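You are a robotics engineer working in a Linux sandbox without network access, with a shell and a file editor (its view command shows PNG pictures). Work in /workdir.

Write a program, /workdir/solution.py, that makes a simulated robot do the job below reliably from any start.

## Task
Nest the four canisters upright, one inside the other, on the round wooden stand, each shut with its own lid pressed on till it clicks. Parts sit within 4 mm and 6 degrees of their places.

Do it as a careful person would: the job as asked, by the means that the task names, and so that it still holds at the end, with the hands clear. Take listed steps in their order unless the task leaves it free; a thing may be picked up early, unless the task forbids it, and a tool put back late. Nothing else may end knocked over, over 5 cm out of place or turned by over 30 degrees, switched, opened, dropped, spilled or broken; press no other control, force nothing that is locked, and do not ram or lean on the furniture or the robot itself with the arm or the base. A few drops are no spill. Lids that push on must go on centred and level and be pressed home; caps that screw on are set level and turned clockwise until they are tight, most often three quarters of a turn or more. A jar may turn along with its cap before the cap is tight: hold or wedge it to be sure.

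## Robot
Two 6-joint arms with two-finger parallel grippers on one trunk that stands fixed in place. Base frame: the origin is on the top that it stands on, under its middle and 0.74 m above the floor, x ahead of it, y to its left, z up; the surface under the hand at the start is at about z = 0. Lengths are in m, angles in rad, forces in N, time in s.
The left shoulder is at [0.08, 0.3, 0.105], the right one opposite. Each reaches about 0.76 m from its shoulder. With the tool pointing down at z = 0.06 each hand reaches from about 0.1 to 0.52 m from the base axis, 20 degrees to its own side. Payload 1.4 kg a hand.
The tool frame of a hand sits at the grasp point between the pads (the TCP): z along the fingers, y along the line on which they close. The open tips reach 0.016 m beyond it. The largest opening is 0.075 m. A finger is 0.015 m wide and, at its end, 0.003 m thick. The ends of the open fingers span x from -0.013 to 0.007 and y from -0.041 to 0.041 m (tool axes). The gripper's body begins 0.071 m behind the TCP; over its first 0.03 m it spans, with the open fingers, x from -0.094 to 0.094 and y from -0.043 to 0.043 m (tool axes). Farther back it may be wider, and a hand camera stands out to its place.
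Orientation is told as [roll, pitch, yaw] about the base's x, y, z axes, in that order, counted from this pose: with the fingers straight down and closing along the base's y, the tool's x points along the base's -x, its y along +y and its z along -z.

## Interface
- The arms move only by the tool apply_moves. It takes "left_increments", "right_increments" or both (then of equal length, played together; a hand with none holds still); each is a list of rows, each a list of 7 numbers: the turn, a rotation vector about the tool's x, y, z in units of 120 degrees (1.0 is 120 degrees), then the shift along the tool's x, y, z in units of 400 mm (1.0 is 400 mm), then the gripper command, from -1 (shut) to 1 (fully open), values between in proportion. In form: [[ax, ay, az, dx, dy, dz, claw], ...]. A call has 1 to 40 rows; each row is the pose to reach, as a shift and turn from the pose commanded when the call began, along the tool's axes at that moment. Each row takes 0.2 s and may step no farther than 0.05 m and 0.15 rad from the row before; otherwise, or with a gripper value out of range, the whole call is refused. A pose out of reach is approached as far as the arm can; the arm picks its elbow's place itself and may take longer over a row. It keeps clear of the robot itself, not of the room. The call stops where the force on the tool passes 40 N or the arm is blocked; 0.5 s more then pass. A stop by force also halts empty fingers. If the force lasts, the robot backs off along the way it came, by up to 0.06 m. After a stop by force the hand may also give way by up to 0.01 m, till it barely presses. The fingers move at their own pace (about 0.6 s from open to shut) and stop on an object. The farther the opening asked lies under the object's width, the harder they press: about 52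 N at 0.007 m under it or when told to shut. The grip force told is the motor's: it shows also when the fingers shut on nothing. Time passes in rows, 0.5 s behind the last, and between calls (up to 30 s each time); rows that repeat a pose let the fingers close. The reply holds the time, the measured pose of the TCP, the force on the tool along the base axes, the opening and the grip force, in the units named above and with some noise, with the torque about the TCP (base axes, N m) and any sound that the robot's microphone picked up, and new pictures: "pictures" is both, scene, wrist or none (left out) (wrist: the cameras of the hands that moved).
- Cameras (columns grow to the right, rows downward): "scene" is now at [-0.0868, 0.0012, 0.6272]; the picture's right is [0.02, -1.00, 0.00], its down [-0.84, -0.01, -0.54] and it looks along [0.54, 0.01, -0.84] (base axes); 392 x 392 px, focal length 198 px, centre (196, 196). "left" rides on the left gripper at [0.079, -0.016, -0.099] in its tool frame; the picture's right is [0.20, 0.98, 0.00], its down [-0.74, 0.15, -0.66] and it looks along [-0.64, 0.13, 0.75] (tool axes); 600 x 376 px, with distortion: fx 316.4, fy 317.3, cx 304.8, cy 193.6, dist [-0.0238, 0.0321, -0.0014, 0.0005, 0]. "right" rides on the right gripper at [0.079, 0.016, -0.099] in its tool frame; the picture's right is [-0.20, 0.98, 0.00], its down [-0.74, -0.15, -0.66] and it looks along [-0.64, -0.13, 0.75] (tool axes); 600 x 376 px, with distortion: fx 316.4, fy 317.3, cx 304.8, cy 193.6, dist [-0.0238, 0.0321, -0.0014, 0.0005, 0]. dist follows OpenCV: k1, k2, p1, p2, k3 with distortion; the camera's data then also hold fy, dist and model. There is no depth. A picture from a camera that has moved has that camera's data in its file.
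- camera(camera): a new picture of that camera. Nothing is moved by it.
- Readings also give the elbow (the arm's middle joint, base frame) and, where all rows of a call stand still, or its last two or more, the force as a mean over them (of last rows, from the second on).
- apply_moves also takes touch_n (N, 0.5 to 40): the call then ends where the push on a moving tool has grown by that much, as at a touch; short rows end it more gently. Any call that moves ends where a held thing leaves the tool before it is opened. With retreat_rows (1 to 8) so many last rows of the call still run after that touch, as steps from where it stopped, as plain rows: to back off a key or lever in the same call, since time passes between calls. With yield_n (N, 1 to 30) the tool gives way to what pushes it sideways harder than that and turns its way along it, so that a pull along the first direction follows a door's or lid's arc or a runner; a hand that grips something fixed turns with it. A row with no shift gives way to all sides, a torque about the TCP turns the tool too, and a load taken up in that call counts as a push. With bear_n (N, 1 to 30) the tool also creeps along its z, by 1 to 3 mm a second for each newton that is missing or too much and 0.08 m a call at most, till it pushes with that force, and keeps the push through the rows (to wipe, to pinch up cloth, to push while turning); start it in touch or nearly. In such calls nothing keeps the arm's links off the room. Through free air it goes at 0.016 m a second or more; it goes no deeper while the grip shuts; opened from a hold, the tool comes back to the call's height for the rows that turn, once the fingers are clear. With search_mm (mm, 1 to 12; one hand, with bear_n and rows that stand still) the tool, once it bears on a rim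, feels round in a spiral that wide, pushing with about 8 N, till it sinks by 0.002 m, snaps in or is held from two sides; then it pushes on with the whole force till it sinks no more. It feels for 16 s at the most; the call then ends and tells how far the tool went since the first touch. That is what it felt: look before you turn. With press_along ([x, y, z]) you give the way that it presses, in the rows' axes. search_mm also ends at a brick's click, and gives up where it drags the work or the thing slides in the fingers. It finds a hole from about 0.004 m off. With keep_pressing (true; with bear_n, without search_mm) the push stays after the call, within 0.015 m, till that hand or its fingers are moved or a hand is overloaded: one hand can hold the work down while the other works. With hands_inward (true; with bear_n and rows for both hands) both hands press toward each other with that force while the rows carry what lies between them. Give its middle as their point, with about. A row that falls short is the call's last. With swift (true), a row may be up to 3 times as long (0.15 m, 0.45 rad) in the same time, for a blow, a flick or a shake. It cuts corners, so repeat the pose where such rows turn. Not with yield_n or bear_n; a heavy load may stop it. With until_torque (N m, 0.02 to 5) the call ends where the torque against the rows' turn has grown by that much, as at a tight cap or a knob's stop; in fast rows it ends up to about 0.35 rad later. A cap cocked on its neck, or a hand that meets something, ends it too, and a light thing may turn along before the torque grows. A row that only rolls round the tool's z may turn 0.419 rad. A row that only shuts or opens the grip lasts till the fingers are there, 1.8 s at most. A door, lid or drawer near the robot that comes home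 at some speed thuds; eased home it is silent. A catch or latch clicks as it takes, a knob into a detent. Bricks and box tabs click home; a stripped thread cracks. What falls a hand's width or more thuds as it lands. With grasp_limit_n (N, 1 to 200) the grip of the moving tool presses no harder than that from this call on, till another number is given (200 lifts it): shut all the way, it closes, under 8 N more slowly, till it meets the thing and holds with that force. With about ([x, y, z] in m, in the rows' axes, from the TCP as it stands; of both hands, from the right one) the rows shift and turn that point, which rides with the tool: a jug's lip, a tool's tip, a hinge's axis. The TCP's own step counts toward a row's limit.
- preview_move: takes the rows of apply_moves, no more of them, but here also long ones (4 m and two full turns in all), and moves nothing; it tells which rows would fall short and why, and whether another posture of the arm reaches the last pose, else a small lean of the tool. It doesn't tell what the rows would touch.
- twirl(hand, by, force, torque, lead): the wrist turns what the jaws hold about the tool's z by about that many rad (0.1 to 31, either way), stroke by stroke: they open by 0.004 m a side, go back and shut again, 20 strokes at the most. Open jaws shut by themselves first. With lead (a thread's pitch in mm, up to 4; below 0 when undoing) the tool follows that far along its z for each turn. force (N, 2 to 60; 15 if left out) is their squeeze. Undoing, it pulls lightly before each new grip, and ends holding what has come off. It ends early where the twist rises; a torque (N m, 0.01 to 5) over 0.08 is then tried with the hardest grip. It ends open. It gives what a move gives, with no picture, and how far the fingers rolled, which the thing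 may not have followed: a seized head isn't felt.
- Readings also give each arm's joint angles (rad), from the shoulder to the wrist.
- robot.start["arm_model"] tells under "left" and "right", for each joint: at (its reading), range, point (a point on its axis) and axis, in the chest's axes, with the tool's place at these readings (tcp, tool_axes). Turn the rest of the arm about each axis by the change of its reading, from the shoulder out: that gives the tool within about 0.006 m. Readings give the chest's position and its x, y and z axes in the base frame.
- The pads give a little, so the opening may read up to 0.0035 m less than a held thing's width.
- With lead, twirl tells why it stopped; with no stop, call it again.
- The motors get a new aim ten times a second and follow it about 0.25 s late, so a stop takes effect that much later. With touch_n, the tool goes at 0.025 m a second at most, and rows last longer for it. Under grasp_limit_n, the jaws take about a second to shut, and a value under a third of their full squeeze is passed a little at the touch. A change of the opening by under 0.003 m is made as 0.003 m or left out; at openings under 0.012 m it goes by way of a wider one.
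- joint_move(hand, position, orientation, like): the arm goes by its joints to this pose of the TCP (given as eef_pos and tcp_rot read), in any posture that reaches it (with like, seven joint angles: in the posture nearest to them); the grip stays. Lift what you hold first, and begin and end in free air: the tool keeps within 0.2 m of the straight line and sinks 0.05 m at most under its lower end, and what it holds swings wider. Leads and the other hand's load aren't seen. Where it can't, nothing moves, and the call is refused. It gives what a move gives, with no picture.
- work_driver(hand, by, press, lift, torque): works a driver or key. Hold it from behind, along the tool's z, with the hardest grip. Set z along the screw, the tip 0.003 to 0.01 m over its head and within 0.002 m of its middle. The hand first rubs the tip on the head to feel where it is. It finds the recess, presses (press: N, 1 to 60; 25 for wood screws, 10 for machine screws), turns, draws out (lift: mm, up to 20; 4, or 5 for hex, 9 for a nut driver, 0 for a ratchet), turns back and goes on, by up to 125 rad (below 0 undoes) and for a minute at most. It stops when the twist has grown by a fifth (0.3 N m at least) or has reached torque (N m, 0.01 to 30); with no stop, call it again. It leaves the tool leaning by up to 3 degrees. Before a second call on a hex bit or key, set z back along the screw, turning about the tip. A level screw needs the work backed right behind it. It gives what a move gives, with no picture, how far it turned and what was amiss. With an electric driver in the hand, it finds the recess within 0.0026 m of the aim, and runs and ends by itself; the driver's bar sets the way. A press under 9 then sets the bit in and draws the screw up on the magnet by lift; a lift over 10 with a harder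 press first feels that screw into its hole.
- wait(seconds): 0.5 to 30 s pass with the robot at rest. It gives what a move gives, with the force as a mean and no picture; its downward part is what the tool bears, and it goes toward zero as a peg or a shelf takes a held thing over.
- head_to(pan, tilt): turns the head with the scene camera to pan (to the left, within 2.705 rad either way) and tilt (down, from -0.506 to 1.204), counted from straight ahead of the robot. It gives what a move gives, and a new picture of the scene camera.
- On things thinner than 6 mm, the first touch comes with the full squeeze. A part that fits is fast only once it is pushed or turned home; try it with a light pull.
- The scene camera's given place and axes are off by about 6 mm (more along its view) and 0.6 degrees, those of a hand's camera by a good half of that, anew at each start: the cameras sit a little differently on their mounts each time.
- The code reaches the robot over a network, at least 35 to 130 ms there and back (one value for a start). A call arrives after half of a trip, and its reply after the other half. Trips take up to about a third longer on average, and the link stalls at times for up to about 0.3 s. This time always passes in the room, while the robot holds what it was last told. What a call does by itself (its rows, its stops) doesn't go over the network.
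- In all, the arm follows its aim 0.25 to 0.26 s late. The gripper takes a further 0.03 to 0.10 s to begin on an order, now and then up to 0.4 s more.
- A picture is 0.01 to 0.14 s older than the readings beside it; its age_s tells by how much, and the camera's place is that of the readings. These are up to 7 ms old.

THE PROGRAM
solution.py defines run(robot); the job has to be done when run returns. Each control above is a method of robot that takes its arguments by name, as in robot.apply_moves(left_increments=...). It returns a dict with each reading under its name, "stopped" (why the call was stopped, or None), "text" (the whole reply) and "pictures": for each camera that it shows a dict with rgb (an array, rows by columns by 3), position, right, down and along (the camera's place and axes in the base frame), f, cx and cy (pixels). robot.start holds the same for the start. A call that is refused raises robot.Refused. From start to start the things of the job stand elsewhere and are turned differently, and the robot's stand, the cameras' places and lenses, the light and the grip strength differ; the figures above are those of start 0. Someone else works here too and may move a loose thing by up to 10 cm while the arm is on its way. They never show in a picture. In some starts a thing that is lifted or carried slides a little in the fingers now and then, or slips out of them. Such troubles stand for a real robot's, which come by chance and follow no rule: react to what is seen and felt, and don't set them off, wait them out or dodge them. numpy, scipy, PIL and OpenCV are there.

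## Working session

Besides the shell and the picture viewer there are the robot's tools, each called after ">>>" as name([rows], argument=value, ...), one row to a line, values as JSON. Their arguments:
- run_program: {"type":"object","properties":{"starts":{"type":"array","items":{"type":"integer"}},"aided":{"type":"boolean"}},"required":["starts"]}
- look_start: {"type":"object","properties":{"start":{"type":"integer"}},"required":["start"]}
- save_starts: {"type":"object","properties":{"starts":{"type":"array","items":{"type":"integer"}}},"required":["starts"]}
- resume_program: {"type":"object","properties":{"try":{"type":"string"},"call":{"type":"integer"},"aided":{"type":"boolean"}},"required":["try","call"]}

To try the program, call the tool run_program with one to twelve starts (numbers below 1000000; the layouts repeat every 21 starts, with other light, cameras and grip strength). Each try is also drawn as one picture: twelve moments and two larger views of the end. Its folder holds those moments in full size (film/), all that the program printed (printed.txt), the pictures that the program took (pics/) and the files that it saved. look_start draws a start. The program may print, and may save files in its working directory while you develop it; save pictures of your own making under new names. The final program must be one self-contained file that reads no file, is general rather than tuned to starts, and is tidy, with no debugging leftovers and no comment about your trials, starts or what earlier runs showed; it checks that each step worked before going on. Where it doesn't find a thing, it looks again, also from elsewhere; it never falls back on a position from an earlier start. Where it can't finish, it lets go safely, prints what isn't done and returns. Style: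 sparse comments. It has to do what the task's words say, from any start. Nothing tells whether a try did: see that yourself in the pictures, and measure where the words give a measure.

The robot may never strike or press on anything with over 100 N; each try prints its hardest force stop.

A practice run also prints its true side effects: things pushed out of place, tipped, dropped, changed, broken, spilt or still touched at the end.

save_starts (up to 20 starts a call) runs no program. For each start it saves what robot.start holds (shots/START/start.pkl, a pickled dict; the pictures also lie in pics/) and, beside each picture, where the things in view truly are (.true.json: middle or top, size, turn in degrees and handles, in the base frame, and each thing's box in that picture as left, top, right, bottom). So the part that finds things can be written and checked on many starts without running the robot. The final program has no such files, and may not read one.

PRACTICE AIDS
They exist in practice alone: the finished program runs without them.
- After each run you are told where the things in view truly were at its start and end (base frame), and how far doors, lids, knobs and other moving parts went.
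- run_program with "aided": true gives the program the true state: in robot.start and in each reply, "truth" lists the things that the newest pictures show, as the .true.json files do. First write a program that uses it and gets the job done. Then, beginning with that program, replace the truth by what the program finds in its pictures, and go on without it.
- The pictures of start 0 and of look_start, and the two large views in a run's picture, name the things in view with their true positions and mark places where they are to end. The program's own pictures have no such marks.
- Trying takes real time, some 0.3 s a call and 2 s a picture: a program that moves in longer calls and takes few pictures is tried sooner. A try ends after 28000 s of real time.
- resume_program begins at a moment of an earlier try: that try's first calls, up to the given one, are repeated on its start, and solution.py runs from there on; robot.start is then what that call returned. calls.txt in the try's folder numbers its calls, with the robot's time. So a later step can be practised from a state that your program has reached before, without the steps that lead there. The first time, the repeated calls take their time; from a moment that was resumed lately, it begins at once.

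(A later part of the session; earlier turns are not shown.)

```bash
cd /workdir/dev; wc -l src/*.py; cat src/p1.py
```

```text
  527 src/p1.py
  223 src/p2.py
  312 src/p3.py
  572 src/p4.py
 1634 total
"""Nests four lidded canisters on the wooden stand, working from the inside out.

The head camera finds things roughly. The hand cameras fit their outlines, and one Kalman filter
learns from these fits both where the things are and how far the arms' readings are off.
"""
from itertools import product

import cv2
import numpy as np
from scipy.sparse import csr_matrix
from scipy.sparse.csgraph import dijkstra
from scipy.spatial import ConvexHull
from scipy.spatial.transform import Rotation

MM = 1e-3
UP = np.array([0., 0., 1.])
DOWN = np.diag([-1., 1., -1.])

# name: colour, radius, height, weight in N
THINGS = {
    'stand': ('wood', 98 * MM, 22 * MM, 0.),
    'flour canister': ('yellow', 78 * MM, 123 * MM, 1.5),
    'sugar canister': ('orange', 62 * MM, 96 * MM, 1.),
    'coffee canister': ('green', 46 * MM, 69 * MM, .5),
    'tea canister': ('brown', 30 * MM, 42 * MM, .2),
    'large lid': ('cream', 82 * MM, 28 * MM, .6),
    'medium lid': ('cream', 66 * MM, 28 * MM, .4),
    'small lid': ('cream', 50 * MM, 28 * MM, .25),
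    'tiny lid': ('cream', 34 * MM, 28 * MM, .1),
}
STEPS = [('tiny lid', 'tea canister'), ('tea canister', 'coffee canister'), ('small lid', 'coffee canister'),
         ('coffee canister', 'sugar canister'), ('medium lid', 'sugar canister'), ('flour canister', 'stand'),
         ('sugar canister', 'flour canister'), ('large lid', 'flour canister')]
WALL, FLOOR = 2 * MM, 4 * MM
SKIRT, OVERLAP, KNOB_R = 12 * MM, 8 * MM, 11 * MM
RECESS_R, RECESS_Z = 80 * MM, 10 * MM
# The edges: which way they face (outward, upward), then in mm how much wider and higher they are than
# nominal and their rounding, where they show when they face the camera, and their weights in both cases
EDGES = {
    'lid': ((1, 1), (-.55, -.75, .65), (-.7, -1.05), (1, 1)),
    'skirt': ((1, -1), (.3, -.2, .35), (0, 0), (.4, 0)),
    'knob': ((1, 1), (1.55, 0, 1.85), (1.55, -1.), (.2, .2)),
    'rim': ((1, 1), (-.1, .3, 1.15), (-.15, 0), (.9, .3)),
    'mouth': ((-1, 1), (-.15, .35, .7), (-.2, .85), (.9, .3)),
    'stand': ((1, 1), (-.85, -.95, 1.65), (-1., -1.95), (1, 1)),
    'recess': ((-1, 1), (.35, .25, 0), (.25, .45), (.6, .6)),
    'foot': ((1, -1), (0, 0, 3.), (0, 0), (0, 0)),
}

# The left arm; the right one is its mirror image.
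BASE = np.array([.06, .3, 0.])
SHOULDER_R, SHOULDER_Z = .02, .105
UPPER_ARM, FOREARM, FOREARM_BEND, WRIST_LINK = .264, .25224, .2402, .074
WRIST = np.array([-.044, 0., -.1662])
JOINT_LOW = np.array([-2.2, -1.3, .27, -1.52, .06, -2.03])
JOINT_HIGH = np.array([2.2, 2., 3.03, 1.52, 3.08, 2.03])
STIFFNESS = np.array([80., 80., 80., 10., 10., 10.])
LEVERS = np.array([.45, .45, .35, .25, .17, .1])
BLOCKED = np.array([.04, .05, .05, .09, .09, .09])
FULL_OPENING = 75 * MM
ROOMY, TIGHT = 28 * MM, 10 * MM
HOVER, HOP = 40 * MM, 8 * MM
DRAG_FORCE = 10.
PINCHED = .75
MOST_CALLS = 800
# Cross-sections of a finger: z, near x, far x, thickness
FINGER = np.array([[15.3, 6, -7.3, 2.5], [-11.5, 6.2, -26.4, 7.3], [-52, 6.3, -55, 24], [-62, 6.3, -62, 24]]) * MM
CAMERA_AT = np.array([79., -16.3, -98.6]) * MM
CAMERA_TURN = np.array([-.5998, -.4883, 1.304])
# Expected size of the errors: base shift and tilt, joint offsets and gains, flex, link lengths and
# twists, tool shift and turn, focal length and picture centre
ERROR_SPREAD = np.r_[.008, .004, .003, [.02] * 3, [.03] * 5, [.008] * 6, [.003] * 3, [.004] * 2, [.005] * 3,
                     [.001] * 3, [.008] * 3, .005, 3., 3.]


class Trouble(Exception):
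    """A step did not go as planned."""


def turn(vector):
    return Rotation.from_rotvec(vector).as_matrix()


def turn_of(matrix):
    return Rotation.from_matrix(matrix).as_rotvec()


def norm(vectors):
    return np.linalg.norm(vectors, axis=-1)


def ramp(value, low, high):
    return np.clip((value - low) / (high - low), 0, 1)


def ring(radius, z, angles):
    return np.stack([radius * np.cos(angles), radius * np.sin(angles), z + 0 * angles], -1)


def around(count):
    return np.arange(count) * 2 * np.pi / count


def eased(steps):
    """Fractions of a way that starts and ends gently, and is about that many steps long."""
    count = int(1.5 * steps) + 1
    return (1 - np.cos(np.pi * np.arange(1, count + 1) / count)) / 2


class Thing:
    """A stand, canister or lid. Its origin is the middle of its underside."""

    def __init__(self, name, first):
        self.name = name
        self.colour, self.radius, self.height, self.weight = THINGS[name]
        self.is_lid, self.is_stand = self.colour == 'cream', self.colour == 'wood'
        self.slot = slice(first, first + 5)
        self.lid = self.holder = self.seat = None
        self.found = self.confirmed = self.is_full = self.in_place = False
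        self.not_at, self.nudges = [], 0

    @property
    def has_knob(self):
        return self.is_lid or self.lid is not None

    @property
    def lid_z(self):
        return 0. if self.is_lid else self.height - OVERLAP

    @property
    def top(self):
        return self.lid_z + self.lid.height if self.lid else self.height

    @property
    def width(self):
        return (self.lid or self).radius

    def solids(self):
        """Hollow cylinders: inner radius, outer radius, bottom, top."""
        r, h, z = self.radius, self.height, self.lid_z
        if self.is_stand:
            return [(RECESS_R, r, 0, h), (-1, r, 0, RECESS_Z)]
        solids = [] if self.is_lid else [(r - WALL, r, 0, h), (-1, r, 0, FLOOR)]
        if self.has_knob:
            solids += [(-1, self.width, z, z + SKIRT), (-1, KNOB_R, z + SKIRT, self.top)]
        return solids

    def drums(self):
        """The parts that make up the silhouette: colour, radius, bottom, top."""
        drums = [] if self.is_lid else [(self.colour, self.radius, 0, self.lid_z if self.lid else self.height)]
        if self.has_knob:
            drums.append(('cream', self.width - .2 * MM, self.lid_z, self.lid_z + SKIRT))
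        return drums

    def edges(self, eye):
        """Edge points as seen from eye: place, tangent, weight, whether convex, silhouette colour."""
        groups = []

        def add_ring(radius, z, edge, near='', far=''):
            facing, (wider, higher, rounding), shaded, weights = EDGES[edge]
            angles = around(int(np.clip(radius / MM * 1.3, 20, 84)))
            toward = ring(1, 0, angles) @ eye - radius
            grazing = np.c_[eye[2] - z + 0 * toward, -toward] / np.hypot(eye[2] - z, toward)[:, None]
            grazing *= np.sign(grazing @ facing)[:, None]
            is_silhouette = (grazing * facing >= 0).all(1)
            shifts = MM * np.where(is_silhouette[:, None], rounding * (grazing - facing) + [wider, higher], shaded)
            groups.append((ring(radius + shifts[:, 0], z + shifts[:, 1], angles), ring(1, 0, angles + np.pi / 2),
                           np.where(is_silhouette, *weights), 0 * angles + facing[0], np.where(toward > 0, near, far)))

        if self.has_knob:
            add_ring(self.width, self.lid_z + SKIRT, 'lid', 'cream', 'cream')
            add_ring(self.width, self.lid_z, 'skirt')
            add_ring(KNOB_R, self.top, 'knob')
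        elif self.is_stand:
            add_ring(self.radius, self.height, 'stand', far=self.colour)
            add_ring(RECESS_R, self.height, 'recess')
        else:
            add_ring(self.radius, self.height, 'rim', far=self.colour)
            add_ring(self.radius - WALL, self.height, 'mouth')
        if not self.is_lid:
            add_ring(self.radius, 0, 'foot', near=self.colour)
            z = np.arange(6 * MM, self.height - OVERLAP, 6 * MM)
            for sign in (-1, 1):
                angle = np.arctan2(eye[1], eye[0]) + sign * np.arccos(min(self.radius / norm(eye[:2]), 1))
                groups.append((ring(self.radius - MM, z, angle + 0 * z), np.outer(0 * z + sign, UP), 0 * z, 0 * z + 1,
                               np.full(len(z), self.colour)))
        return [np.concatenate(column) for column in zip(*groups)]

    def hides(self, points, eye):
        """Which of the points lie behind this thing; all in its own frame."""
        rays = eye - points
        rise = np.where(abs(rays[:, 2]) < 1e-9, 1e-9, rays[:, 2])
        nearest = -(points[:, :2] * rays[:, :2]).sum(1) / ((rays[:, :2] ** 2).sum(1) + 1e-12)
        hidden = np.zeros(len(points), bool)
        for inner, outer, low, high in self.solids():
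            skin = min(1.8 * MM, .4 * (outer - inner))
            ends = np.sort([(low + skin - points[:, 2]) / rise, (high - skin - points[:, 2]) / rise], 0).clip(0, 1)
            steps = np.vstack([ends, nearest.clip(*ends)])
            radii = norm(points[:, :2] + steps[..., None] * rays[:, :2])
            hidden |= (ends[1] > ends[0]) & (radii.min(0) < outer - skin) & (radii.max(0) > inner + skin)
        return hidden


class View:
    """A picture with its camera."""

    def __init__(self, picture):
        self.picture = picture
        self.eye = np.array(picture['position'], float)
        axes = np.column_stack([picture['right'], picture['down'], picture['along']])
        self.axes = Rotation.from_matrix(axes).as_matrix()
        self.lens = np.zeros(3)
        rgb = np.asarray(picture['rgb'], np.float32)
        self.light = cv2.GaussianBlur(rgb + 25, (0, 0), .45)
        self.blind = np.zeros(rgb.shape[:2], np.uint8)
        tone = np.log(cv2.GaussianBlur(rgb, (0, 0), .7) + 10)
        chroma = tone[..., :2] - tone[..., 1:]
        grey = chroma[(abs(chroma - .04).max(2) < .16) & (tone[..., 1] > 4)]
        chroma -= np.median(grey, 0) if len(grey) > 500 else .05
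        red, yellow = chroma[..., 0], chroma[..., 1]
        warm = ramp(1.6 * red - yellow, -.15, .1)
        self.neutral = ramp(norm(chroma), .5, .3)
        self.likeness = {
            'green': ramp(yellow, .1, .35) * ramp(red, .14, .02),
            'yellow': ramp(yellow, .2, .5) * ramp(red, .02, .12) * (1 - warm),
            'orange': ramp(red, .3, .55) * warm,
            'brown': ramp(red - .4 * yellow, .05, .2) * warm * ramp(yellow, .7, .45),
            'wood': ramp(red - .4 * yellow, .03, .15) * warm * ramp(red, .7, .5),
            'cream': tone[..., 2] / .3,
        }

    def project(self, points):
        c = self.picture
        local = (points - self.eye) @ self.axes
        depth = np.maximum(local[..., 2], 1e-3)
        x, y = (local[..., 0] / depth).clip(-5, 5), (local[..., 1] / depth).clip(-5, 5)
        k1, k2, p1, p2 = c.get('dist', np.zeros(5))[:4]
        square = x * x + y * y
        radial = 1 + np.minimum(square, 2) * (k1 + k2 * np.minimum(square, 2))
        u = c['f'] * (x * radial + 2 * p1 * x * y + p2 * (square + 2 * x * x))
        v = c.get('fy', c['f']) * (y * radial + p1 * (square + 2 * y * y) + 2 * p2 * x * y)
        pixels = np.stack([u, v], -1) * (1 + self.lens[0]) + [c['cx'], c['cy']] + self.lens[1:]
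        return np.where(local[..., 2:] > .01, pixels, -1e3)

    def normals(self, points, tangents):
        along = self.project(points + 1e-4 * tangents) - self.project(points)
        return along[..., ::-1] * [-1, 1] / (norm(along)[..., None] + 1e-12)

    def cover(self, mask, points, border):
        """Marks the convex hull of the points in the mask."""
        pixels = self.project(points)
        pixels = pixels[pixels[:, 0] != -1e3]
        if len(pixels) > 2:
            hull = cv2.convexHull(pixels.round().astype(np.int32))
            cv2.fillConvexPoly(mask, hull, 1)
            cv2.polylines(mask, [hull], True, 1, 2 * border + 1)

    @staticmethod
    def read(image, pixels):
        rows, columns = image.shape[:2]
        return image[pixels[..., 1].astype(int).clip(0, rows - 1), pixels[..., 0].astype(int).clip(0, columns - 1)]

    def sees(self, pixels, blind=None):
        inside = ((pixels > 4) & (pixels < np.array(self.blind.shape[::-1]) - 4)).all(-1)
        return inside & (self.read(self.blind if blind is None else blind, pixels) == 0)

    def contrast(self, colour, inside, outside):
        """How much more the inside pixels look like the colour than the outside ones, from -1 to 1."""
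        image = self.likeness[colour]
        step = (self.read(image, inside) - self.read(image, outside)).clip(-1, 1)
        return step * self.read(self.neutral, inside) if colour == 'cream' else step

    def nearest_edges(self, pixels, normals, reach):
        """For each pixel, the offset along its normal to the likeliest edge, and how good that edge is."""
        length = np.ceil(max(3, 2.5 * reach))
        steps = np.arange(-length - 1, length + 1.01, .5)
        profile = 0
        for aside in (-1.5, 0, 1.5):
            middle = pixels + aside * normals[:, ::-1] * [-1, 1] - .5
            at = (middle[:, None] + steps[:, None] * normals[:, None]).astype(np.float32)
            profile = profile + cv2.remap(self.light, at, None, cv2.INTER_CUBIC, borderMode=cv2.BORDER_REPLICATE)
        slope = (profile[:, 2:] - profile[:, :-2]) / profile.mean(1, keepdims=True)
        grey = slope.mean(2)
        strength = np.sqrt(grey ** 2 + 3 * ((slope - grey[..., None]) ** 2).sum(2))
        before, here, after = strength[:, :-2], strength[:, 1:-1], strength[:, 2:]
        peak = (here >= before) & (here > after) & (here > .015)
        offset = steps[2:-2] + peak * .25 * (before - after) / np.minimum(before - 2 * here + after, -1e-9)
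        score = peak * here / (here + .08) * np.exp(-.5 * (offset / reach) ** 2)
        best = np.arange(len(pixels)), score.argmax(1)
        return offset[best], score[best]

    def by_shift(self, points, normals):
        """How many pixels an edge moves along its normal for each metre that its point moves."""
        local = (points - self.eye) @ self.axes
        inward = -(normals * local[:, :2]).sum(1) / local[:, 2]
        return (np.c_[normals, inward] * self.picture['f'] / local[:, 2:]) @ self.axes.T

    def match(self, drums, places, blind):
        """How well the silhouette of the drums shows at each of the places, from -1 to 1."""
        total = seen = whole = 0
        to_eye = self.eye - places
        heading = np.arctan2(to_eye[:, 1], to_eye[:, 0])[:, None]
        for colour, radius, low, high in drums:
            half = np.arccos(np.minimum(radius / norm(to_eye[:, :2]), 1))[:, None]
            near, far, rise = np.linspace(-1, 1, 9), np.linspace(0, 1, 15), np.array([.33, .67])
            angles = np.hstack([half * near, half + 0 * rise, half + 2 * (np.pi - half) * far, -half + 0 * rise])
            z = low + (high - low) * np.r_[0 * near, rise, 0 * far + 1, rise[::-1]]
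            pixels = self.project(places[:, None] + ring(radius, z, heading + angles))
            along = np.roll(pixels, -1, 1) - np.roll(pixels, 1, 1)
            length = norm(along) + 1e-9
            centre = pixels.mean(1, keepdims=True)
            margin = 1.2 + .07 * norm(pixels - centre).mean(1)[:, None, None]
            outward = margin * along[..., ::-1] * [-1, 1] / length[..., None]
            step = np.minimum(self.contrast(colour, pixels - outward, pixels + outward),
                              self.contrast(colour, .6 * pixels + .4 * centre, pixels + outward) + .2)
            step = 2 * step - 1 if colour == 'cream' else step
            weight = length * (self.sees(pixels + outward, blind) & self.sees(pixels - outward, blind))
            total, seen, whole = total + (weight * step).sum(1), seen + weight.sum(1), whole + length.sum(1)
        return total / np.maximum(seen + .15 * whole + 10, .6 * whole), seen / whole


class Belief:
    """Kalman filter over the arms' errors and the things' poses."""

    def __init__(self):
        count = len(ERROR_SPREAD)
        self.things = {name: Thing(name, 2 * count + 5 * i) for i, name in enumerate(THINGS)}
        self.present = list(self.things.values())
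        self.mean = np.zeros(2 * count + 5 * len(THINGS))
        self.cov = np.diag(np.r_[ERROR_SPREAD, ERROR_SPREAD, np.ones(5 * len(THINGS))] ** 2)
        self.random = np.random.default_rng(0)

    def standing(self, *without):
        return [t for t in self.present if t.found and not t.holder and t not in without]

    def place(self, thing):
        return self.pose(thing)[0]

    def pose(self, thing):
        origin, axes = thing.holder.load_frame() if thing.holder else (np.zeros(3), np.eye(3))
        state = self.mean[thing.slot]
        return origin + axes @ state[:3], axes @ turn(np.r_[state[3:], 0])

    def put(self, thing, place, across, height=.05 * MM, tilt=.001):
        self.mean[thing.slot] = np.r_[place, 0, 0]
        self.cov[thing.slot], self.cov[:, thing.slot] = 0, 0
        self.loosen(thing, across, height, tilt)
        thing.found = True

    def loosen(self, thing, across, height=0., tilt=0.):
        self.cov[thing.slot, thing.slot] += np.diag([across, across, height, tilt, tilt]) ** 2

    def drift(self, arm):
        """Allows for the errors that the arm's model does not follow from one posture to another."""
        index = arm.slot.start + np.r_[0:3, 28:31]
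        way, arm.looked_from = norm((arm.joints - arm.looked_from) * LEVERS), arm.joints
        self.cov[index, index] += np.repeat([.6 * MM, .0015], 3) ** 2 * min(way / .3, 1)

    def unhidden(self, view, points, owner):
        free = np.ones(len(points), bool)
        for thing in self.present:
            if thing.found or thing is owner:
                origin, axes = self.pose(thing)
                free &= ~thing.hides((points - origin) @ axes, (view.eye - origin) @ axes)
        return free

    def outline(self, thing, view, origin, axes):
        """The thing's edges at the given pose, less those that things hide."""
        points, tangents, *rest = thing.edges((view.eye - origin) @ axes)
        believed, believed_axes = self.pose(thing)
        free = self.unhidden(view, believed + points @ believed_axes.T, thing)
        return [origin + points[free] @ axes.T, tangents[free] @ axes.T] + [column[free] for column in rest]

    def share(self, thing, view):
        """How much of the thing's edges the view should show, from 0 to 1."""
        points, _, weights, *_ = self.outline(thing, view, *self.pose(thing))
        shown = weights[view.sees(view.project(points))].sum()
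        return shown / thing.edges(np.ones(3))[2].sum() * (shown > 15)

    def spot(self, thing, view, within=9.):
        """Searches the table round the thing's last place; gives the likeliest place and its score."""
        blind = view.blind.copy()
        for other in self.present:
            if other.found and other is not thing:
                origin, axes = self.pose(other)
                for _, radius, low, high in other.drums():
                    shell = np.vstack([ring(radius, z, around(24)) for z in (low, high)])
                    view.cover(blind, origin + shell @ axes.T, 1)
        places = np.mgrid[0:.9:.005, -1.1:1.1:.005, 0:1].reshape(3, -1).T
        places = places[(norm(abs(places) - BASE) < .83) & (norm(places - self.mean[thing.slot][:3]) < within)]
        middles = view.project(places + UP * thing.top / 2)
        likely = view.sees(middles, 0 * blind)
        if not thing.has_knob:
            likely &= view.read(cv2.dilate(view.likeness[thing.colour], np.ones((5, 5))), middles) > .3
        for other in self.standing(thing):
            if other.top > self.place(thing)[2] + MM and abs(self.place(other)[2]) < 2 * MM:
                likely &= norm((places - self.place(other))[:, :2]) > thing.width + other.width - 20 * MM
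        for place in thing.not_at:
            likely &= norm(places - place) > 30 * MM
        if not likely.any():
            return np.zeros(3), -1.
        places = places[likely]
        scores = np.concatenate([view.match(thing.drums(), part, blind)[0]
                                 for part in np.array_split(places, len(places) // 4000 + 1)])
        fine = np.mgrid[-3:4, -3:4, 0:1].reshape(3, -1).T * 1.3 * MM
        places = (places[np.argsort(-scores)[:8], None] + fine).reshape(-1, 3)
        scores = view.match(thing.drums(), places, blind)[0]
        best = places[scores.argmax()]
        return best, scores.max() - max(norm(abs(best) - BASE) - .68, 0)

    def follow(self, thing, view):
        """Takes the place at which the thing shows, if that is clearly another one; tells whether it is."""
        place, score = self.spot(thing, view, .13)
        has_moved = score > max(self.spot(thing, view, 22 * MM)[1] + .15, .3)
        if has_moved:
            for each in [thing] + [other for other in self.present if other.seat is thing]:
                self.put(each, place + self.place(each)[2] * UP, 15 * MM)
                each.confirmed = each.in_place = False
        return has_moved

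    def link(self, thing, arm, origin):
        """How the state moves what the camera sees: the thing's shift and tilt, the lens, the edges' bias."""
        link = np.zeros((10, len(self.mean)))
        if thing.holder:
            axes = thing.holder.load_frame()[1]
            link[:3, thing.slot][:, :3], link[3:5, thing.slot][:, 3:] = axes, axes[:2, :2]
        else:
            link[:5, thing.slot] = np.eye(5)
            shifts, turns = np.split(arm.error_basis(arm.joints), 2)
            link[:3, arm.slot] = -shifts - np.cross(turns.T, origin - arm.pose()[0]).T
            link[3:5, arm.slot] = -turns[:2]
        link[5:8, arm.slot][:, -3:] = np.eye(3)
        return link

    def guess(self, view, outline, origin, prior):
        """The shift and tilt, within the prior, at which the colours fit the silhouette best."""
        points, tangents, _, _, colours = (column[outline[4] != ''] for column in outline)
        normals = view.normals(points, tangents)
        root, stiffness = np.linalg.cholesky(prior[:5, :5]), np.linalg.inv(prior[:5, :5])
        blur = np.sqrt(np.trace(prior[:3, :3])) * view.picture['f'] / norm(view.eye - origin)
        seeds, scale, count = np.zeros((1, 5)), 1.2, 1500
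        while len(points) > 5:
            tries = self.random.normal(size=(count, 5)) @ root.T * scale + seeds[np.arange(count) % len(seeds)]
            tries = np.vstack([seeds, tries])
            tilts = np.c_[tries[:, 3:], 0 * tries[:, 0]]
            pixels = view.project(points + tries[:, None, :3] + np.cross(tilts[:, None], points - origin))
            outward = normals * (1.5 + .2 * scale * blur)
            steps = sum((colours == colour) * view.contrast(colour, pixels - outward, pixels + outward)
                        for colour in np.unique(colours))
            seen = view.sees(pixels)
            score = (steps * seen).sum(1) / (seen.sum(1) + 12) - .008 * (tries @ stiffness * tries).sum(1)
            seeds, scale, count = tries[np.argsort(-score)[:12]], scale * .4, 500
            if scale * blur < 1.5:
                break
        return np.r_[seeds[0], np.zeros(5)]

    def fit(self, thing, view, prior, state):
        """Fits the edges; gives the result, its information and how well the picture bears it out."""
        believed, believed_axes = self.pose(thing)
        stiffness = np.linalg.inv(prior)
        centre = np.array([view.picture['cx'], view.picture['cy']])
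        for reach in (3, 2, 1.5, 1, .8, .7, .7):
            origin = believed + state[:3]
            outline = self.outline(thing, view, origin, turn(np.r_[state[3:5], 0]) @ believed_axes)
            seen = view.sees(view.project(outline[0]))
            points, tangents, weights, convex, colours = (column[seen] for column in outline)
            if weights.sum() < 12:
                return None
            pixels, normals = view.project(points), view.normals(points, tangents)
            by_shift = view.by_shift(points, normals)
            rows = np.c_[by_shift, np.cross(points - origin, by_shift)[:, :2],
                         (normals * (pixels - centre)).sum(1), normals, convex, 1 + 0 * convex]
            pixels = pixels + normals * (rows[:, 5:] @ state[5:])[:, None]
            offsets, scores = view.nearest_edges(pixels, normals, reach)
            weighted = rows.T * weights * scores / (.6 * reach) ** 2
            information, pull = weighted @ rows, weighted @ (offsets + rows @ state)
            state = np.linalg.solve(information + stiffness, pull)
        steps = sum((colours == colour) * view.contrast(colour, pixels - 2.5 * normals, pixels + 2.5 * normals)
                    for colour in np.unique(colours) if colour)
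        contrast = np.sum(steps) / ((colours != '').sum() + 4)
        return state, information, pull, (weights * scores).sum() / (weights.sum() + 5), contrast

    def track(self, thing, view, arm):
        """Updates the belief from one thing in a hand camera's picture.

        Gives True if it was seen, False if it is not where it should be, None if too little of it shows.
        """
        arm.aim(view)
        origin, axes = self.pose(thing)
        outline = self.outline(thing, view, origin, axes)
        share, away = self.share(thing, view), norm(view.eye - origin)
        if share < .2 or away > .65:
            return None
        link = self.link(thing, arm, origin)
        noise = np.diag(np.r_[[.1 * MM + away * 1.3e-3] * 3, .004, .004, 1e-4, .1, .1, .3, .3] ** 2)
        tight = link @ self.cov @ link.T + noise
        loose = tight + np.diag(np.r_[6 * MM, 6 * MM, 1.5 * MM, .01, .01, np.zeros(5)] ** 2)
        starts = np.zeros(10), self.guess(view, outline, origin, loose)
        fits = [fit for fit in (self.fit(thing, view, loose, start) for start in starts) if fit]
        if not fits:
            return None
        state, information, pull, support, contrast = max(fits, key=lambda fit: fit[3] + .3 * fit[4])
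        if support + .15 * max(contrast, 0) < .35 or (contrast < .15 and not thing.confirmed):
            return False if share > .35 else None
        is_sure = support + .15 * contrast > .45
        if not (is_sure or thing.confirmed):
            return None

        def surprise(prior):
            return (np.linalg.slogdet(np.eye(10) + prior @ information)[1]
                    - pull @ np.linalg.solve(information + np.linalg.inv(prior), pull))

        if surprise(tight) > surprise(loose) + 14:
            if not is_sure:
                return None
            self.loosen(thing, 6 * MM, *((3 * MM, .05) if thing.holder else ()))
        noise[:3, :3] += np.eye(3) * (.03 * norm(state[:3])) ** 2
        prior = link @ self.cov @ link.T + noise
        gain = np.linalg.solve(prior, link @ self.cov).T
        posterior = np.linalg.inv(information + np.linalg.inv(prior))
        self.mean += gain @ posterior @ pull
        self.cov -= gain @ (prior - posterior) @ gain.T
        self.cov = (self.cov + self.cov.T) / 2
        thing.confirmed = True
        return True
```

```bash
cd /workdir/dev; cat src/p2.py; cat harness.py; cat n.sh res.sh ../res.sh 2>/dev/null; cat ../solution.py
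```

```text
def finger_points(opening, sign, fractions):
    """Points along the four long edges of a finger, in the tool frame."""
    z, near, far, thick = (np.interp(fractions, range(4), column) for column in FINGER.T)
    return np.array([np.c_[x, sign * (opening / 2 + t), z] for x in (near, far) for t in (0 * thick, thick)])


def leeway(joints):
    return np.minimum(joints - JOINT_LOW, JOINT_HIGH - joints).min(-1)


class Arm:
    """One arm: its kinematics, its camera, and where it truly is."""

    def __init__(self, name, belief):
        self.name, self.belief = name, belief
        self.side = 1 if name == 'left' else -1
        self.mirror = np.array([1., self.side, 1.])
        self.base = BASE * self.mirror
        first = len(ERROR_SPREAD) * (self.side < 0)
        self.slot = slice(first, first + len(ERROR_SPREAD))
        self.mount, self.trim, self.looked_from = np.zeros((3, 6))
        self.load = self.load_axes = self.errand = self.command = self.view = None
        self.grip, self.load_width, self.free_z, self.tries = FULL_OPENING, 0., 0., 0
        self.parked = self.in_step = False

    def read(self, reply):
        axes = Rotation.from_euler('xyz', reply[self.name + '_tcp_rot']).as_matrix() @ DOWN
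        self.joints = self.solve(np.array(reply[self.name + '_eef_pos']), axes)[0]
        self.opening = reply[self.name + '_gripper_width']

    def heading(self, place):
        return np.arctan2(place[..., 1] - self.base[1], place[..., 0] - self.base[0])

    def reach(self, place):
        return norm((place - self.base)[..., :2])

    def solve(self, place, axes):
        """Joint angles for one or many tool poses, and the room that is left to the arm's limits."""
        axes = axes * np.outer(self.mirror, self.mirror)
        wrist = (place - self.base) * self.mirror + axes @ WRIST
        heading = np.arctan2(wrist[..., 1], wrist[..., 0])
        local = turn(-heading[..., None] * UP) @ axes @ DOWN
        pitch = np.arctan2(local[..., 0, 2], local[..., 2, 2])
        r = norm(wrist[..., :2]) - SHOULDER_R + WRIST_LINK * np.sin(pitch)
        z = wrist[..., 2] - SHOULDER_Z + WRIST_LINK * np.cos(pitch)
        span = np.hypot(r, z)
        shoulder = np.arctan2(r, z) - np.arccos(
            np.clip((UPPER_ARM ** 2 + span ** 2 - FOREARM ** 2) / (2 * UPPER_ARM * span), -1, 1))
        elbow = np.pi + FOREARM_BEND - np.arccos(
            np.clip((UPPER_ARM ** 2 + FOREARM ** 2 - span ** 2) / (2 * UPPER_ARM * FOREARM), -1, 1))
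        joints = np.stack([-heading, shoulder, elbow, np.pi + pitch - shoulder - elbow,
                           np.pi / 2 - np.arcsin(local[..., 1, 2].clip(-1, 1)),
                           np.arctan2(local[..., 1, 0], local[..., 1, 1])], -1)
        return joints, np.minimum(leeway(joints), 5 * (UPPER_ARM + FOREARM - span))

    def skeleton(self, joints):
        """A point on each joint's axis, the axes, and the tool's pose, for one or many postures."""
        first, shoulder, elbow, wrist, tilt, roll = np.moveaxis(joints, -1, 0)[..., None]
        x, y, z = np.eye(3)
        plane = turn(-first * z)
        upper = plane @ turn(shoulder * y)
        fore = plane @ turn((shoulder + elbow - FOREARM_BEND) * y)
        link = plane @ turn((shoulder + elbow + wrist - np.pi) * y)
        hand = link @ turn((tilt - np.pi / 2) * x)
        tool = hand @ turn(roll * z) @ DOWN
        points = np.cumsum([0 * plane @ z, plane @ [SHOULDER_R, 0, SHOULDER_Z], UPPER_ARM * upper @ z,
                            FOREARM * fore @ z, -WRIST_LINK * link @ z, 0 * plane @ z, -tool @ WRIST], 0)
        points = points * self.mirror + self.base
        axes = np.array([-plane @ z] + [plane @ y] * 3 + [link @ x, hand @ z]) * self.mirror * self.side
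        return points[:6], axes, (points[6], tool * np.outer(self.mirror, self.mirror))

    def give(self, joints, force, at=np.zeros(3)):
        """How far the command must lead the joints for a force at a point of the tool frame."""
        points, axes, (place, tool) = self.skeleton(joints)
        return np.moveaxis(np.cross(axes, place + tool @ at - points) @ force, 0, -1) / STIFFNESS

    def sag(self, joints):
        if not self.load:
            return self.give(joints, .5 * UP)
        middle = self.load_axes @ (self.belief.mean[self.load.slot][:3] + self.load.top / 2 * UP)
        return self.give(joints, .5 * UP) + self.give(joints, self.load.weight * UP, middle)

    def lag(self):
        return self.command - self.joints - self.sag(self.joints)

    def error_basis(self, joints):
        """How each of the errors shifts and turns the tool."""
        points, axes, (place, tool) = self.skeleton(joints)

        def shift(direction):
            return np.concatenate([direction + 0 * place, 0 * place], -1)

        def twist(direction, about):
            return np.concatenate([np.cross(direction, place - about), direction + 0 * place], -1)

        by_joint = np.concatenate([np.cross(axes, place - points), axes], -1)
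        upper, fore = np.diff(points[1:4], axis=0)
        masses = [(points[1] + upper / 2, 12), (points[2] + fore / 2, 10), ((points[4] + place) / 2, 11),
                  (place, self.load.weight if self.load else 0)]
        flexes = [by_joint[i] * sum(weight * np.cross(axes[i], points[i] - at)[..., 2:] for at, weight in masses[i - 1:])
                  for i in (1, 2, 3)]
        gains = by_joint * np.moveaxis(joints - [0, .3, 1.5, 1.2, 1.57, 0], -1, 0)[..., None]
        tool_axes = np.moveaxis(tool, -1, 0)
        return np.stack([*map(shift, np.eye(3)), *(twist(axis, self.base) for axis in np.eye(3)), *by_joint[1:],
                         *gains, *flexes, shift(upper), shift(fore), twist(upper / UPPER_ARM, points[1]),
                         twist(fore / FOREARM, points[2]), twist(np.cross(axes[0], axes[1]), points[1]),
                         *map(shift, tool_axes), *(twist(axis, place) for axis in tool_axes),
                         *[shift(0 * UP)] * 3], -1)

    def error(self, joints):
        return np.split(self.error_basis(joints) @ self.belief.mean[self.slot], 2, -1)

    def pose(self, joints=None):
        """Where the tool truly is, now or at other readings."""
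        joints = self.joints if joints is None else joints
        (place, axes), (shift, twist) = self.skeleton(joints)[2], self.error(joints)
        return place + shift, turn(twist) @ axes

    def posture(self, places, axes, rounds=3):
        """What the joints read when the tool truly is at these poses, and the room left to their limits."""
        joints, room = self.solve(places, axes)
        for _ in range(rounds):
            shift, twist = self.error(joints)
            joints, room = self.solve(places - shift, turn(-twist) @ axes)
        return joints, room

    def state(self, place, axes):
        """A pose as heading, reach, height, yaw against the heading, outward pitch and sideways tilt."""
        heading = self.heading(place)
        tilt, pitch, yaw = Rotation.from_matrix(turn(-heading * UP) @ axes @ DOWN).as_euler('xyz')
        return np.array([heading, self.reach(place), place[2], yaw, -pitch, tilt])

    def poses(self, states):
        heading, reach, z, yaw, pitch, tilt = states.T
        axes = Rotation.from_euler('xyz', np.stack([tilt, -pitch, heading + yaw], -1)).as_matrix() @ DOWN
        return self.base + ring(reach, z, heading), axes

    def lookout(self, heading, reach, z):
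        """The posture at this place whose tool points down most steeply."""
        states = np.array([[heading, reach, z, 0, pitch, 0] for pitch in np.arange(.1, .9, .03)])
        joints, room = self.posture(*self.poses(states), 1)
        return joints[np.argmax(room > .07)]

    def load_frame(self):
        place, axes = self.pose()
        return place, axes @ self.load_axes

    def hold(self):
        """How the hand holds its load."""
        state = self.belief.mean[self.load.slot]
        level = turn(-np.r_[state[3:], 0])
        return Hold(self.load, -level @ state[:3], level @ self.load_axes.T, self.opening, self.opening)

    def aim(self, view, pose=None):
        """Puts the view's camera where it is believed to be."""
        place, axes = pose or self.pose()
        view.eye = place + axes @ ((CAMERA_AT + self.mount[:3]) * self.mirror)
        view.axes = axes @ (turn(self.mount[3:]) @ turn(CAMERA_TURN) * np.outer(self.mirror, [self.side, 1, 1]))
        view.lens = np.zeros(3) if pose else self.belief.mean[self.slot][-3:]

    def mask_fingers(self, view):
        self.aim(view, (np.zeros(3), np.eye(3)))
        view.blind[:] = 0
        for sign in (-1, 1):
            for section in range(3):
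                view.cover(view.blind, finger_points(self.opening, sign, [section, section + 1]).reshape(-1, 3), 5)
        view.cover(view.blind, np.mgrid[-60:9:68, -70:71:140, -90:-58:31].reshape(3, -1).T * MM, 6)

    def calibrate_mount(self, views):
        """Finds how the camera sits on the hand from the outline of the fully open fingers."""
        points, tangents = [], []
        for sign in (-1, 1):
            for edge, stop in ((1, 1.95), (2, 1.8)):
                fractions = np.linspace(.05, stop, 18)
                line = finger_points(FULL_OPENING, sign, fractions)[edge]
                points.append(line)
                tangents.append(finger_points(FULL_OPENING, sign, fractions + .01)[edge] - line)
            points.append(finger_points(FULL_OPENING, sign, [0])[:2].mean(0))
            tangents.append([[0, MM, 0]])
        points, tangents = np.vstack(points), 1e3 * np.vstack(tangents)
        tool = np.zeros(3), np.eye(3)
        view = views[0]
        self.mount = np.zeros(6)
        self.aim(view, tool)
        normals = view.normals(points, tangents)
        shifts = np.mgrid[-8:9, -8:9, -8:9].reshape(3, -1).T * 1.5 * MM
        pixels = view.project(points - shifts[:, None] * self.mirror)
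        score = 0
        for each in views:
            grey = cv2.GaussianBlur(np.log(each.light), (0, 0), 1.6).mean(2)
            slope = abs((view.read(np.dstack(np.gradient(grey)[::-1]), pixels) * normals).sum(-1))
            score = score + (slope / (slope + .02)).mean(1)
        self.mount[:3] = shifts[score.argmax()]
        stiffness = np.diag(np.repeat([3 * MM, .005], 3) ** -2.)
        for reach in (4, 3, 2, 1.5, 1, 1):
            self.aim(view, tool)
            pixels, normals = view.project(points), view.normals(points, tangents)
            offsets, scores = np.array([each.nearest_edges(pixels, normals, reach) for each in views]).swapaxes(0, 1)
            by_shift = view.by_shift(points, normals)
            rows = np.c_[-by_shift * self.mirror, np.cross(by_shift, points - view.eye) * self.mirror * self.side]
            weighted = rows.T * 4 / len(views)
            self.mount += np.linalg.solve(weighted * scores.sum(0) @ rows + stiffness,
                                          weighted @ (scores * offsets).sum(0) - stiffness @ self.mount)

    def links(self, joints):
        """Spheres along the arm's links: their middles and radii."""
        points, _, (place, tool) = self.skeleton(joints)
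        grip = place + tool @ [WRIST[0], 0, -.11]
        parts = [(points[0], points[1], 3, .05), (points[1], points[2], 9, .036), (points[2], points[3], 8, .05),
                 (points[3], points[4], 3, .042), (points[4], grip, 3, .034)]
        middles = np.concatenate([np.linspace(a, b, count, axis=-2) for a, b, count, _ in parts], -2)
        return middles, np.concatenate([[radius] * count for _, _, count, radius in parts])

    def hand(self, opening):
        """Spheres that stand for the fingers, the gripper's body and the camera, in the tool frame."""
        fingers = [finger_points(opening, sign, np.r_[0, .33, .67, 1:2:.25, 2, 3]).reshape(-1, 3) for sign in (-1, 1)]
        body = np.mgrid[-84:-3:20, -33:34:22, -91:-71:19].reshape(3, -1).T * MM
        camera = CAMERA_AT * self.mirror
        stalk = np.linspace(camera, [WRIST[0], 0, -.14], 6)[1:]
        middles = np.vstack(fingers + [body, stalk, camera])
        return middles, np.r_[np.zeros(2 * len(fingers[0])), [10 * MM] * (len(body) + len(stalk)), 21 * MM]


"""Development wrapper: records calls, prints belief against truth."""
import pickle,time,sys,traceback
SRC=''.join(open(f'/workdir/dev/src/p{i}.py').read() for i in (1,2,3,4))
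import types,os,linecache
if not os.path.exists('/workdir/dev/all.py') or open('/workdir/dev/all.py').read()!=SRC: open('/workdir/dev/all.py','w').write(SRC)
nest=sys.modules['nest']=types.ModuleType('nest');G=nest.__dict__
exec(compile(SRC,'/workdir/dev/all.py','exec'),G);globals().update({k:v for k,v in G.items() if not k.startswith('__')})
np.set_printoptions(precision=1,suppress=True,linewidth=200)
KEY={'wooden':'stand','flour':'flour canister','sugar':'sugar canister','coffee':'coffee canister','tea':'tea canister','large':'large lid','medium':'medium lid','small':'small lid','tiny':'tiny lid'}
class Rec:
    def __init__(s,robot):
        s.r=robot;s.start=robot.start;s.Refused=robot.Refused;s.log=[('start',{},robot.start)];s.T={};s.upd(robot.start);s.pics=0
    def upd(s,r):
        for t in r.get('truth',[]):
            k=t['name'].split()[0]
            if k in KEY: s.T[KEY[k]]=t
    def __getattr__(s,n):
        if n=='preview_move': return s.r.preview_move
        def f(**k):
            r=getattr(s.r,n)(**k);s.log.append((n,k,r));s.upd(r);s.pics+=len(r.get('pictures') or ())
            if r.get('stopped') or r.get('heard'): say('   !',r.get('stopped'),r.get('heard'))
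            if 'out of reach' in r['text']: say('   ! short',r['text'].split('as far as the arm can:')[1].split('\n')[0][:120])
            return r
        return f
    def save(s):
        L=[]
        for n,k,r in s.log:
            r=dict(r);r['text']=r.get('text','').split('time_s')[0][:400]
            r['pictures']={c:dict(p,rgb=cv2.imencode('.png',p['rgb'])[1]) for c,p in (r.get('pictures') or {}).items()}
            L.append((n,k,r))
        pickle.dump(L,open('log.pkl','wb'))
REC=[None];OUT=[]
def say(*a): OUT.append('%3d '%(BASE_CALL[0]+len(REC[0].log)-1)+' '.join(map(str,a)))
def short(x):
    if isinstance(x,(Thing,Arm)): return x.name.replace(' canister','')
    if isinstance(x,Hold): return '%s p%.2f y%.0f'%(short(x.thing),x.pitch,x.offset[1]*1e3)
    if isinstance(x,np.ndarray): return str((x*1e3).round(1))
    if isinstance(x,float): return '%.3f'%x
    if isinstance(x,(list,tuple)): return '[%d]'%len(x)
    return str(x)
def wrap(cls,name,after=None,before=True):
    f=getattr(cls,name)
    def g(self,*a,**k):
        if before: say(name,*map(short,a))
        try: o=f(self,*a,**k)
        except Trouble as e:
            if not getattr(e,'told',0): say('   TROUBLE in',name,e);e.told=1
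            raise
        if after: after(self,o,*a)
        return o
    setattr(cls,name,g)
def foot(n):
    t=REC[0].T[n];return np.array([*t['centre'][:2],t['foot_top_z'][0]])
def rel(w,a,b):
    T=REC[0].T
    if a.name in T and b.name in T:
        return 'true %s tilt %s'%(short(foot(a.name)-foot(b.name)),T[a.name]['tilt'])
    return ''
def after_observe(w,o,arm,view,*a):
    for t in o:
        if o[t] is False and t.name in REC[0].T: say('    MISS',short(t),FITS.get(t.name),'off by %.0f'%(norm(w.belief.place(t)-foot(t.name))*1e3))
        if o[t] and t.seat and o.get(t.seat) and not t.holder and sys._getframe(2).f_code.co_name=='centre': say('    check',short(t),rel(w,t,t.seat),'believed',short(w.belief.place(t)-w.belief.place(t.seat)))
    say('    see',' '.join('%s%s%s'%(t.name[:3],{True:'+',False:'-',None:'?'}[r],FITS.get(t.name,'')) for t,r in o.items() if r is not None or t.name in FITS));FITS.clear();BEST.clear()
FITS={};BEST={}
def after_fit(b,o,t,*a):
    if o and o[3]+.3*o[4]>BEST.get(t.name,-9):
        BEST[t.name]=o[3]+.3*o[4];FITS[t.name]='%d/%d/%.1f'%(o[3]*100,o[4]*100,norm(o[0][:3])*1e3)
def after_search(w,o,*a):
    say('    found',[(t.name[:3],int(norm((w.belief.place(t)-foot(t.name))[:2])*1e3) if t.name in REC[0].T else '') for t in w.belief.present if t.found and not t.confirmed])
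def after_lower(w,h,arm,seat,*a):
    say('    rests at',short(h),'held tilt',short(w.belief.mean[arm.load.slot][3:]),'w %.1f'%(arm.opening*1e3))
def after_deliver(w,o,arm,seat):
    if isinstance(seat,Thing):
        if seat.lid: say('    shut',short(seat))
    checkpoint(w)
def after_pick(w,o,arm,hold,yaw):
    say('    held',short(w.belief.mean[hold.thing.slot]),'planned',short(-hold.offset),'w %.1f'%(arm.opening*1e3),'lag',short(arm.lag()))
STATES=[]
def bare(w):
    V=[a.view for a in w.arms]
    for a in w.arms: a.view=None
    d=pickle.dumps(({k:v for k,v in w.__dict__.items() if k not in('robot','reply')},REC[0].T))
    for a,v in zip(w.arms,V): a.view=v
    return d
def keep_states():
    f=Worker.observe
    def g(w,arm,reply,*a):
        i=[i for i,l in enumerate(REC[0].log) if l[2] is reply][0]
        STATES.append((i,arm.name,sys._getframe(3).f_code.co_name,bare(w)));return f(w,arm,reply,*a)
    Worker.observe=g
SP=[]
def after_follow(b,o,t,view):
    (pl,sc),(_,st)=SP[-2:];err=norm((b.place(t)-foot(t.name))[:2])*1e3 if t.name in REC[0].T else -1
    if o: say('    => MOVED',short(t),'%.2f/%.2f err %.0f'%(sc,st,err))
    elif sc>st+.05 or err>20: say('    stays',short(t),'%.2f/%.2f err %.0f'%(sc,st,err))
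def instrument():
    keep_states()
    wrap(Belief,'spot',lambda b,o,*a:SP.append(o),False);wrap(Belief,'follow',after_follow,False)
    for n in ('sweep','inspect','park','lose','advance','drag','fetch'): wrap(Worker,n)
    wrap(Worker,'pick',after_pick);wrap(Worker,'deliver',after_deliver);wrap(Worker,'let_go',lambda w,o,arm:say('    let go',short(o-w.belief.place(arm.errand)) if isinstance(arm.errand,Thing) else ''),False);wrap(Worker,'grasp',before=False);wrap(Worker,'centre',lambda w,o,t,seat:(t.in_place and say('    =>',short(t),rel(w,t,seat).replace('true ',''),'nudges',t.nudges),checkpoint(w)),False);wrap(Worker,'unload');wrap(Worker,'survey',lambda w,o:checkpoint(w));wrap(Worker,'search',after_search)
    wrap(Worker,'observe',after_observe,False);wrap(Belief,'fit',after_fit,False)
    wrap(Driver,'bear_down',lambda w,o,arm,f:say('    bear',f,'z %.1f'%(arm.pose()[0][2]*1e3),short(arm.pose()[0][:2]),o[arm.name+'_contact_force']),False)
def main(robot,job=None,tail=12):
    REC[0]=r=Rec(robot);t0=time.time();c0=time.process_time()
    try: (job or G['run'])(r)
    except Exception: say('Traceback',' < '.join('%s:%d'%(f.name,f.lineno) for f in traceback.extract_tb(sys.exc_info()[2])[::-1] if f.name!='g'),repr(sys.exc_info()[1]))
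    say('calls',len(r.log),'pics',r.pics,'real %.0f cpu %.0f'%(time.time()-t0,time.process_time()-c0))
    r.save();pickle.dump(STATES,open('states.pkl','wb'));open('notes.txt','w').write('\n'.join(OUT)+'\n')
    K=[' '.join(l.replace('TROUBLE in','T').replace('canister','').replace('tilt 0','').split())[:110] for l in OUT if 'TROUBLE' in l or '=>' in l or ('!' in l and 'snap' not in l and 'left the' not in l) or 'Traceback' in l or ' calls ' in l]
    K=[l for k,l in enumerate(K) if k==0 or l.split()[1:]!=K[k-1].split()[1:]];print('; '.join(K[-tail:]))
def load(path):
    L=pickle.load(open(path,'rb'))
    for n,k,r in L:
        for p in r['pictures'].values(): p['rgb']=cv2.imdecode(p['rgb'],1)
    return L

def checkpoint(w):
    open('ck_%d.pkl'%(BASE_CALL[0]+len(REC[0].log)-1),'wb').write(bare(w))
BASE_CALL=[0]
def restore(robot,run,call):
    w=Worker.__new__(Worker);d,T=pickle.load(open(f'/workdir/runs/{run}/ck_{call}.pkl','rb'));w.__dict__.update(d);w.robot=robot
    robot.T={**T,**robot.T};BASE_CALL[0]=call;w.take(robot.start);w.sounds='';w.calls=call;w.planner.__dict__.setdefault('steepest',1.)
    for a in w.arms: a.__dict__={**Arm(a.name,w.belief).__dict__,**a.__dict__}
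    for t in w.things.values(): t.__dict__={**Thing(t.name,0).__dict__,**t.__dict__}
    for a in w.arms:
        p=dict(pickle.load(open('/workdir/shots/0/start.pkl','rb'))['pictures'][a.name]);a.view=View(p)
    return w
#!/bin/bash
grep -v '^ *File\|^ *[~^]' /workdir/runs/$1/notes.txt | cut -c1-170 | awk -v a=${2:-0} -v b=${3:-99999} '$1+0>=a && $1+0<=b'
#!/bin/bash
# res.sh RUN CALL : make solution.py resume from that checkpoint; no args: whole job
if [ -z "$1" ]; then J="None"; else J="lambda r: harness.restore(r,'$1',$2).finish()"; fi
cat > /workdir/solution.py <<F
import sys; sys.path.insert(0,'/workdir/dev')
import harness
harness.instrument()
def run(robot):
    harness.main(robot,$J,${3:-16})
F
import sys; sys.path.insert(0,'/workdir/dev')
import harness
harness.instrument()
def run(robot):
    harness.main(robot,None,16)
```

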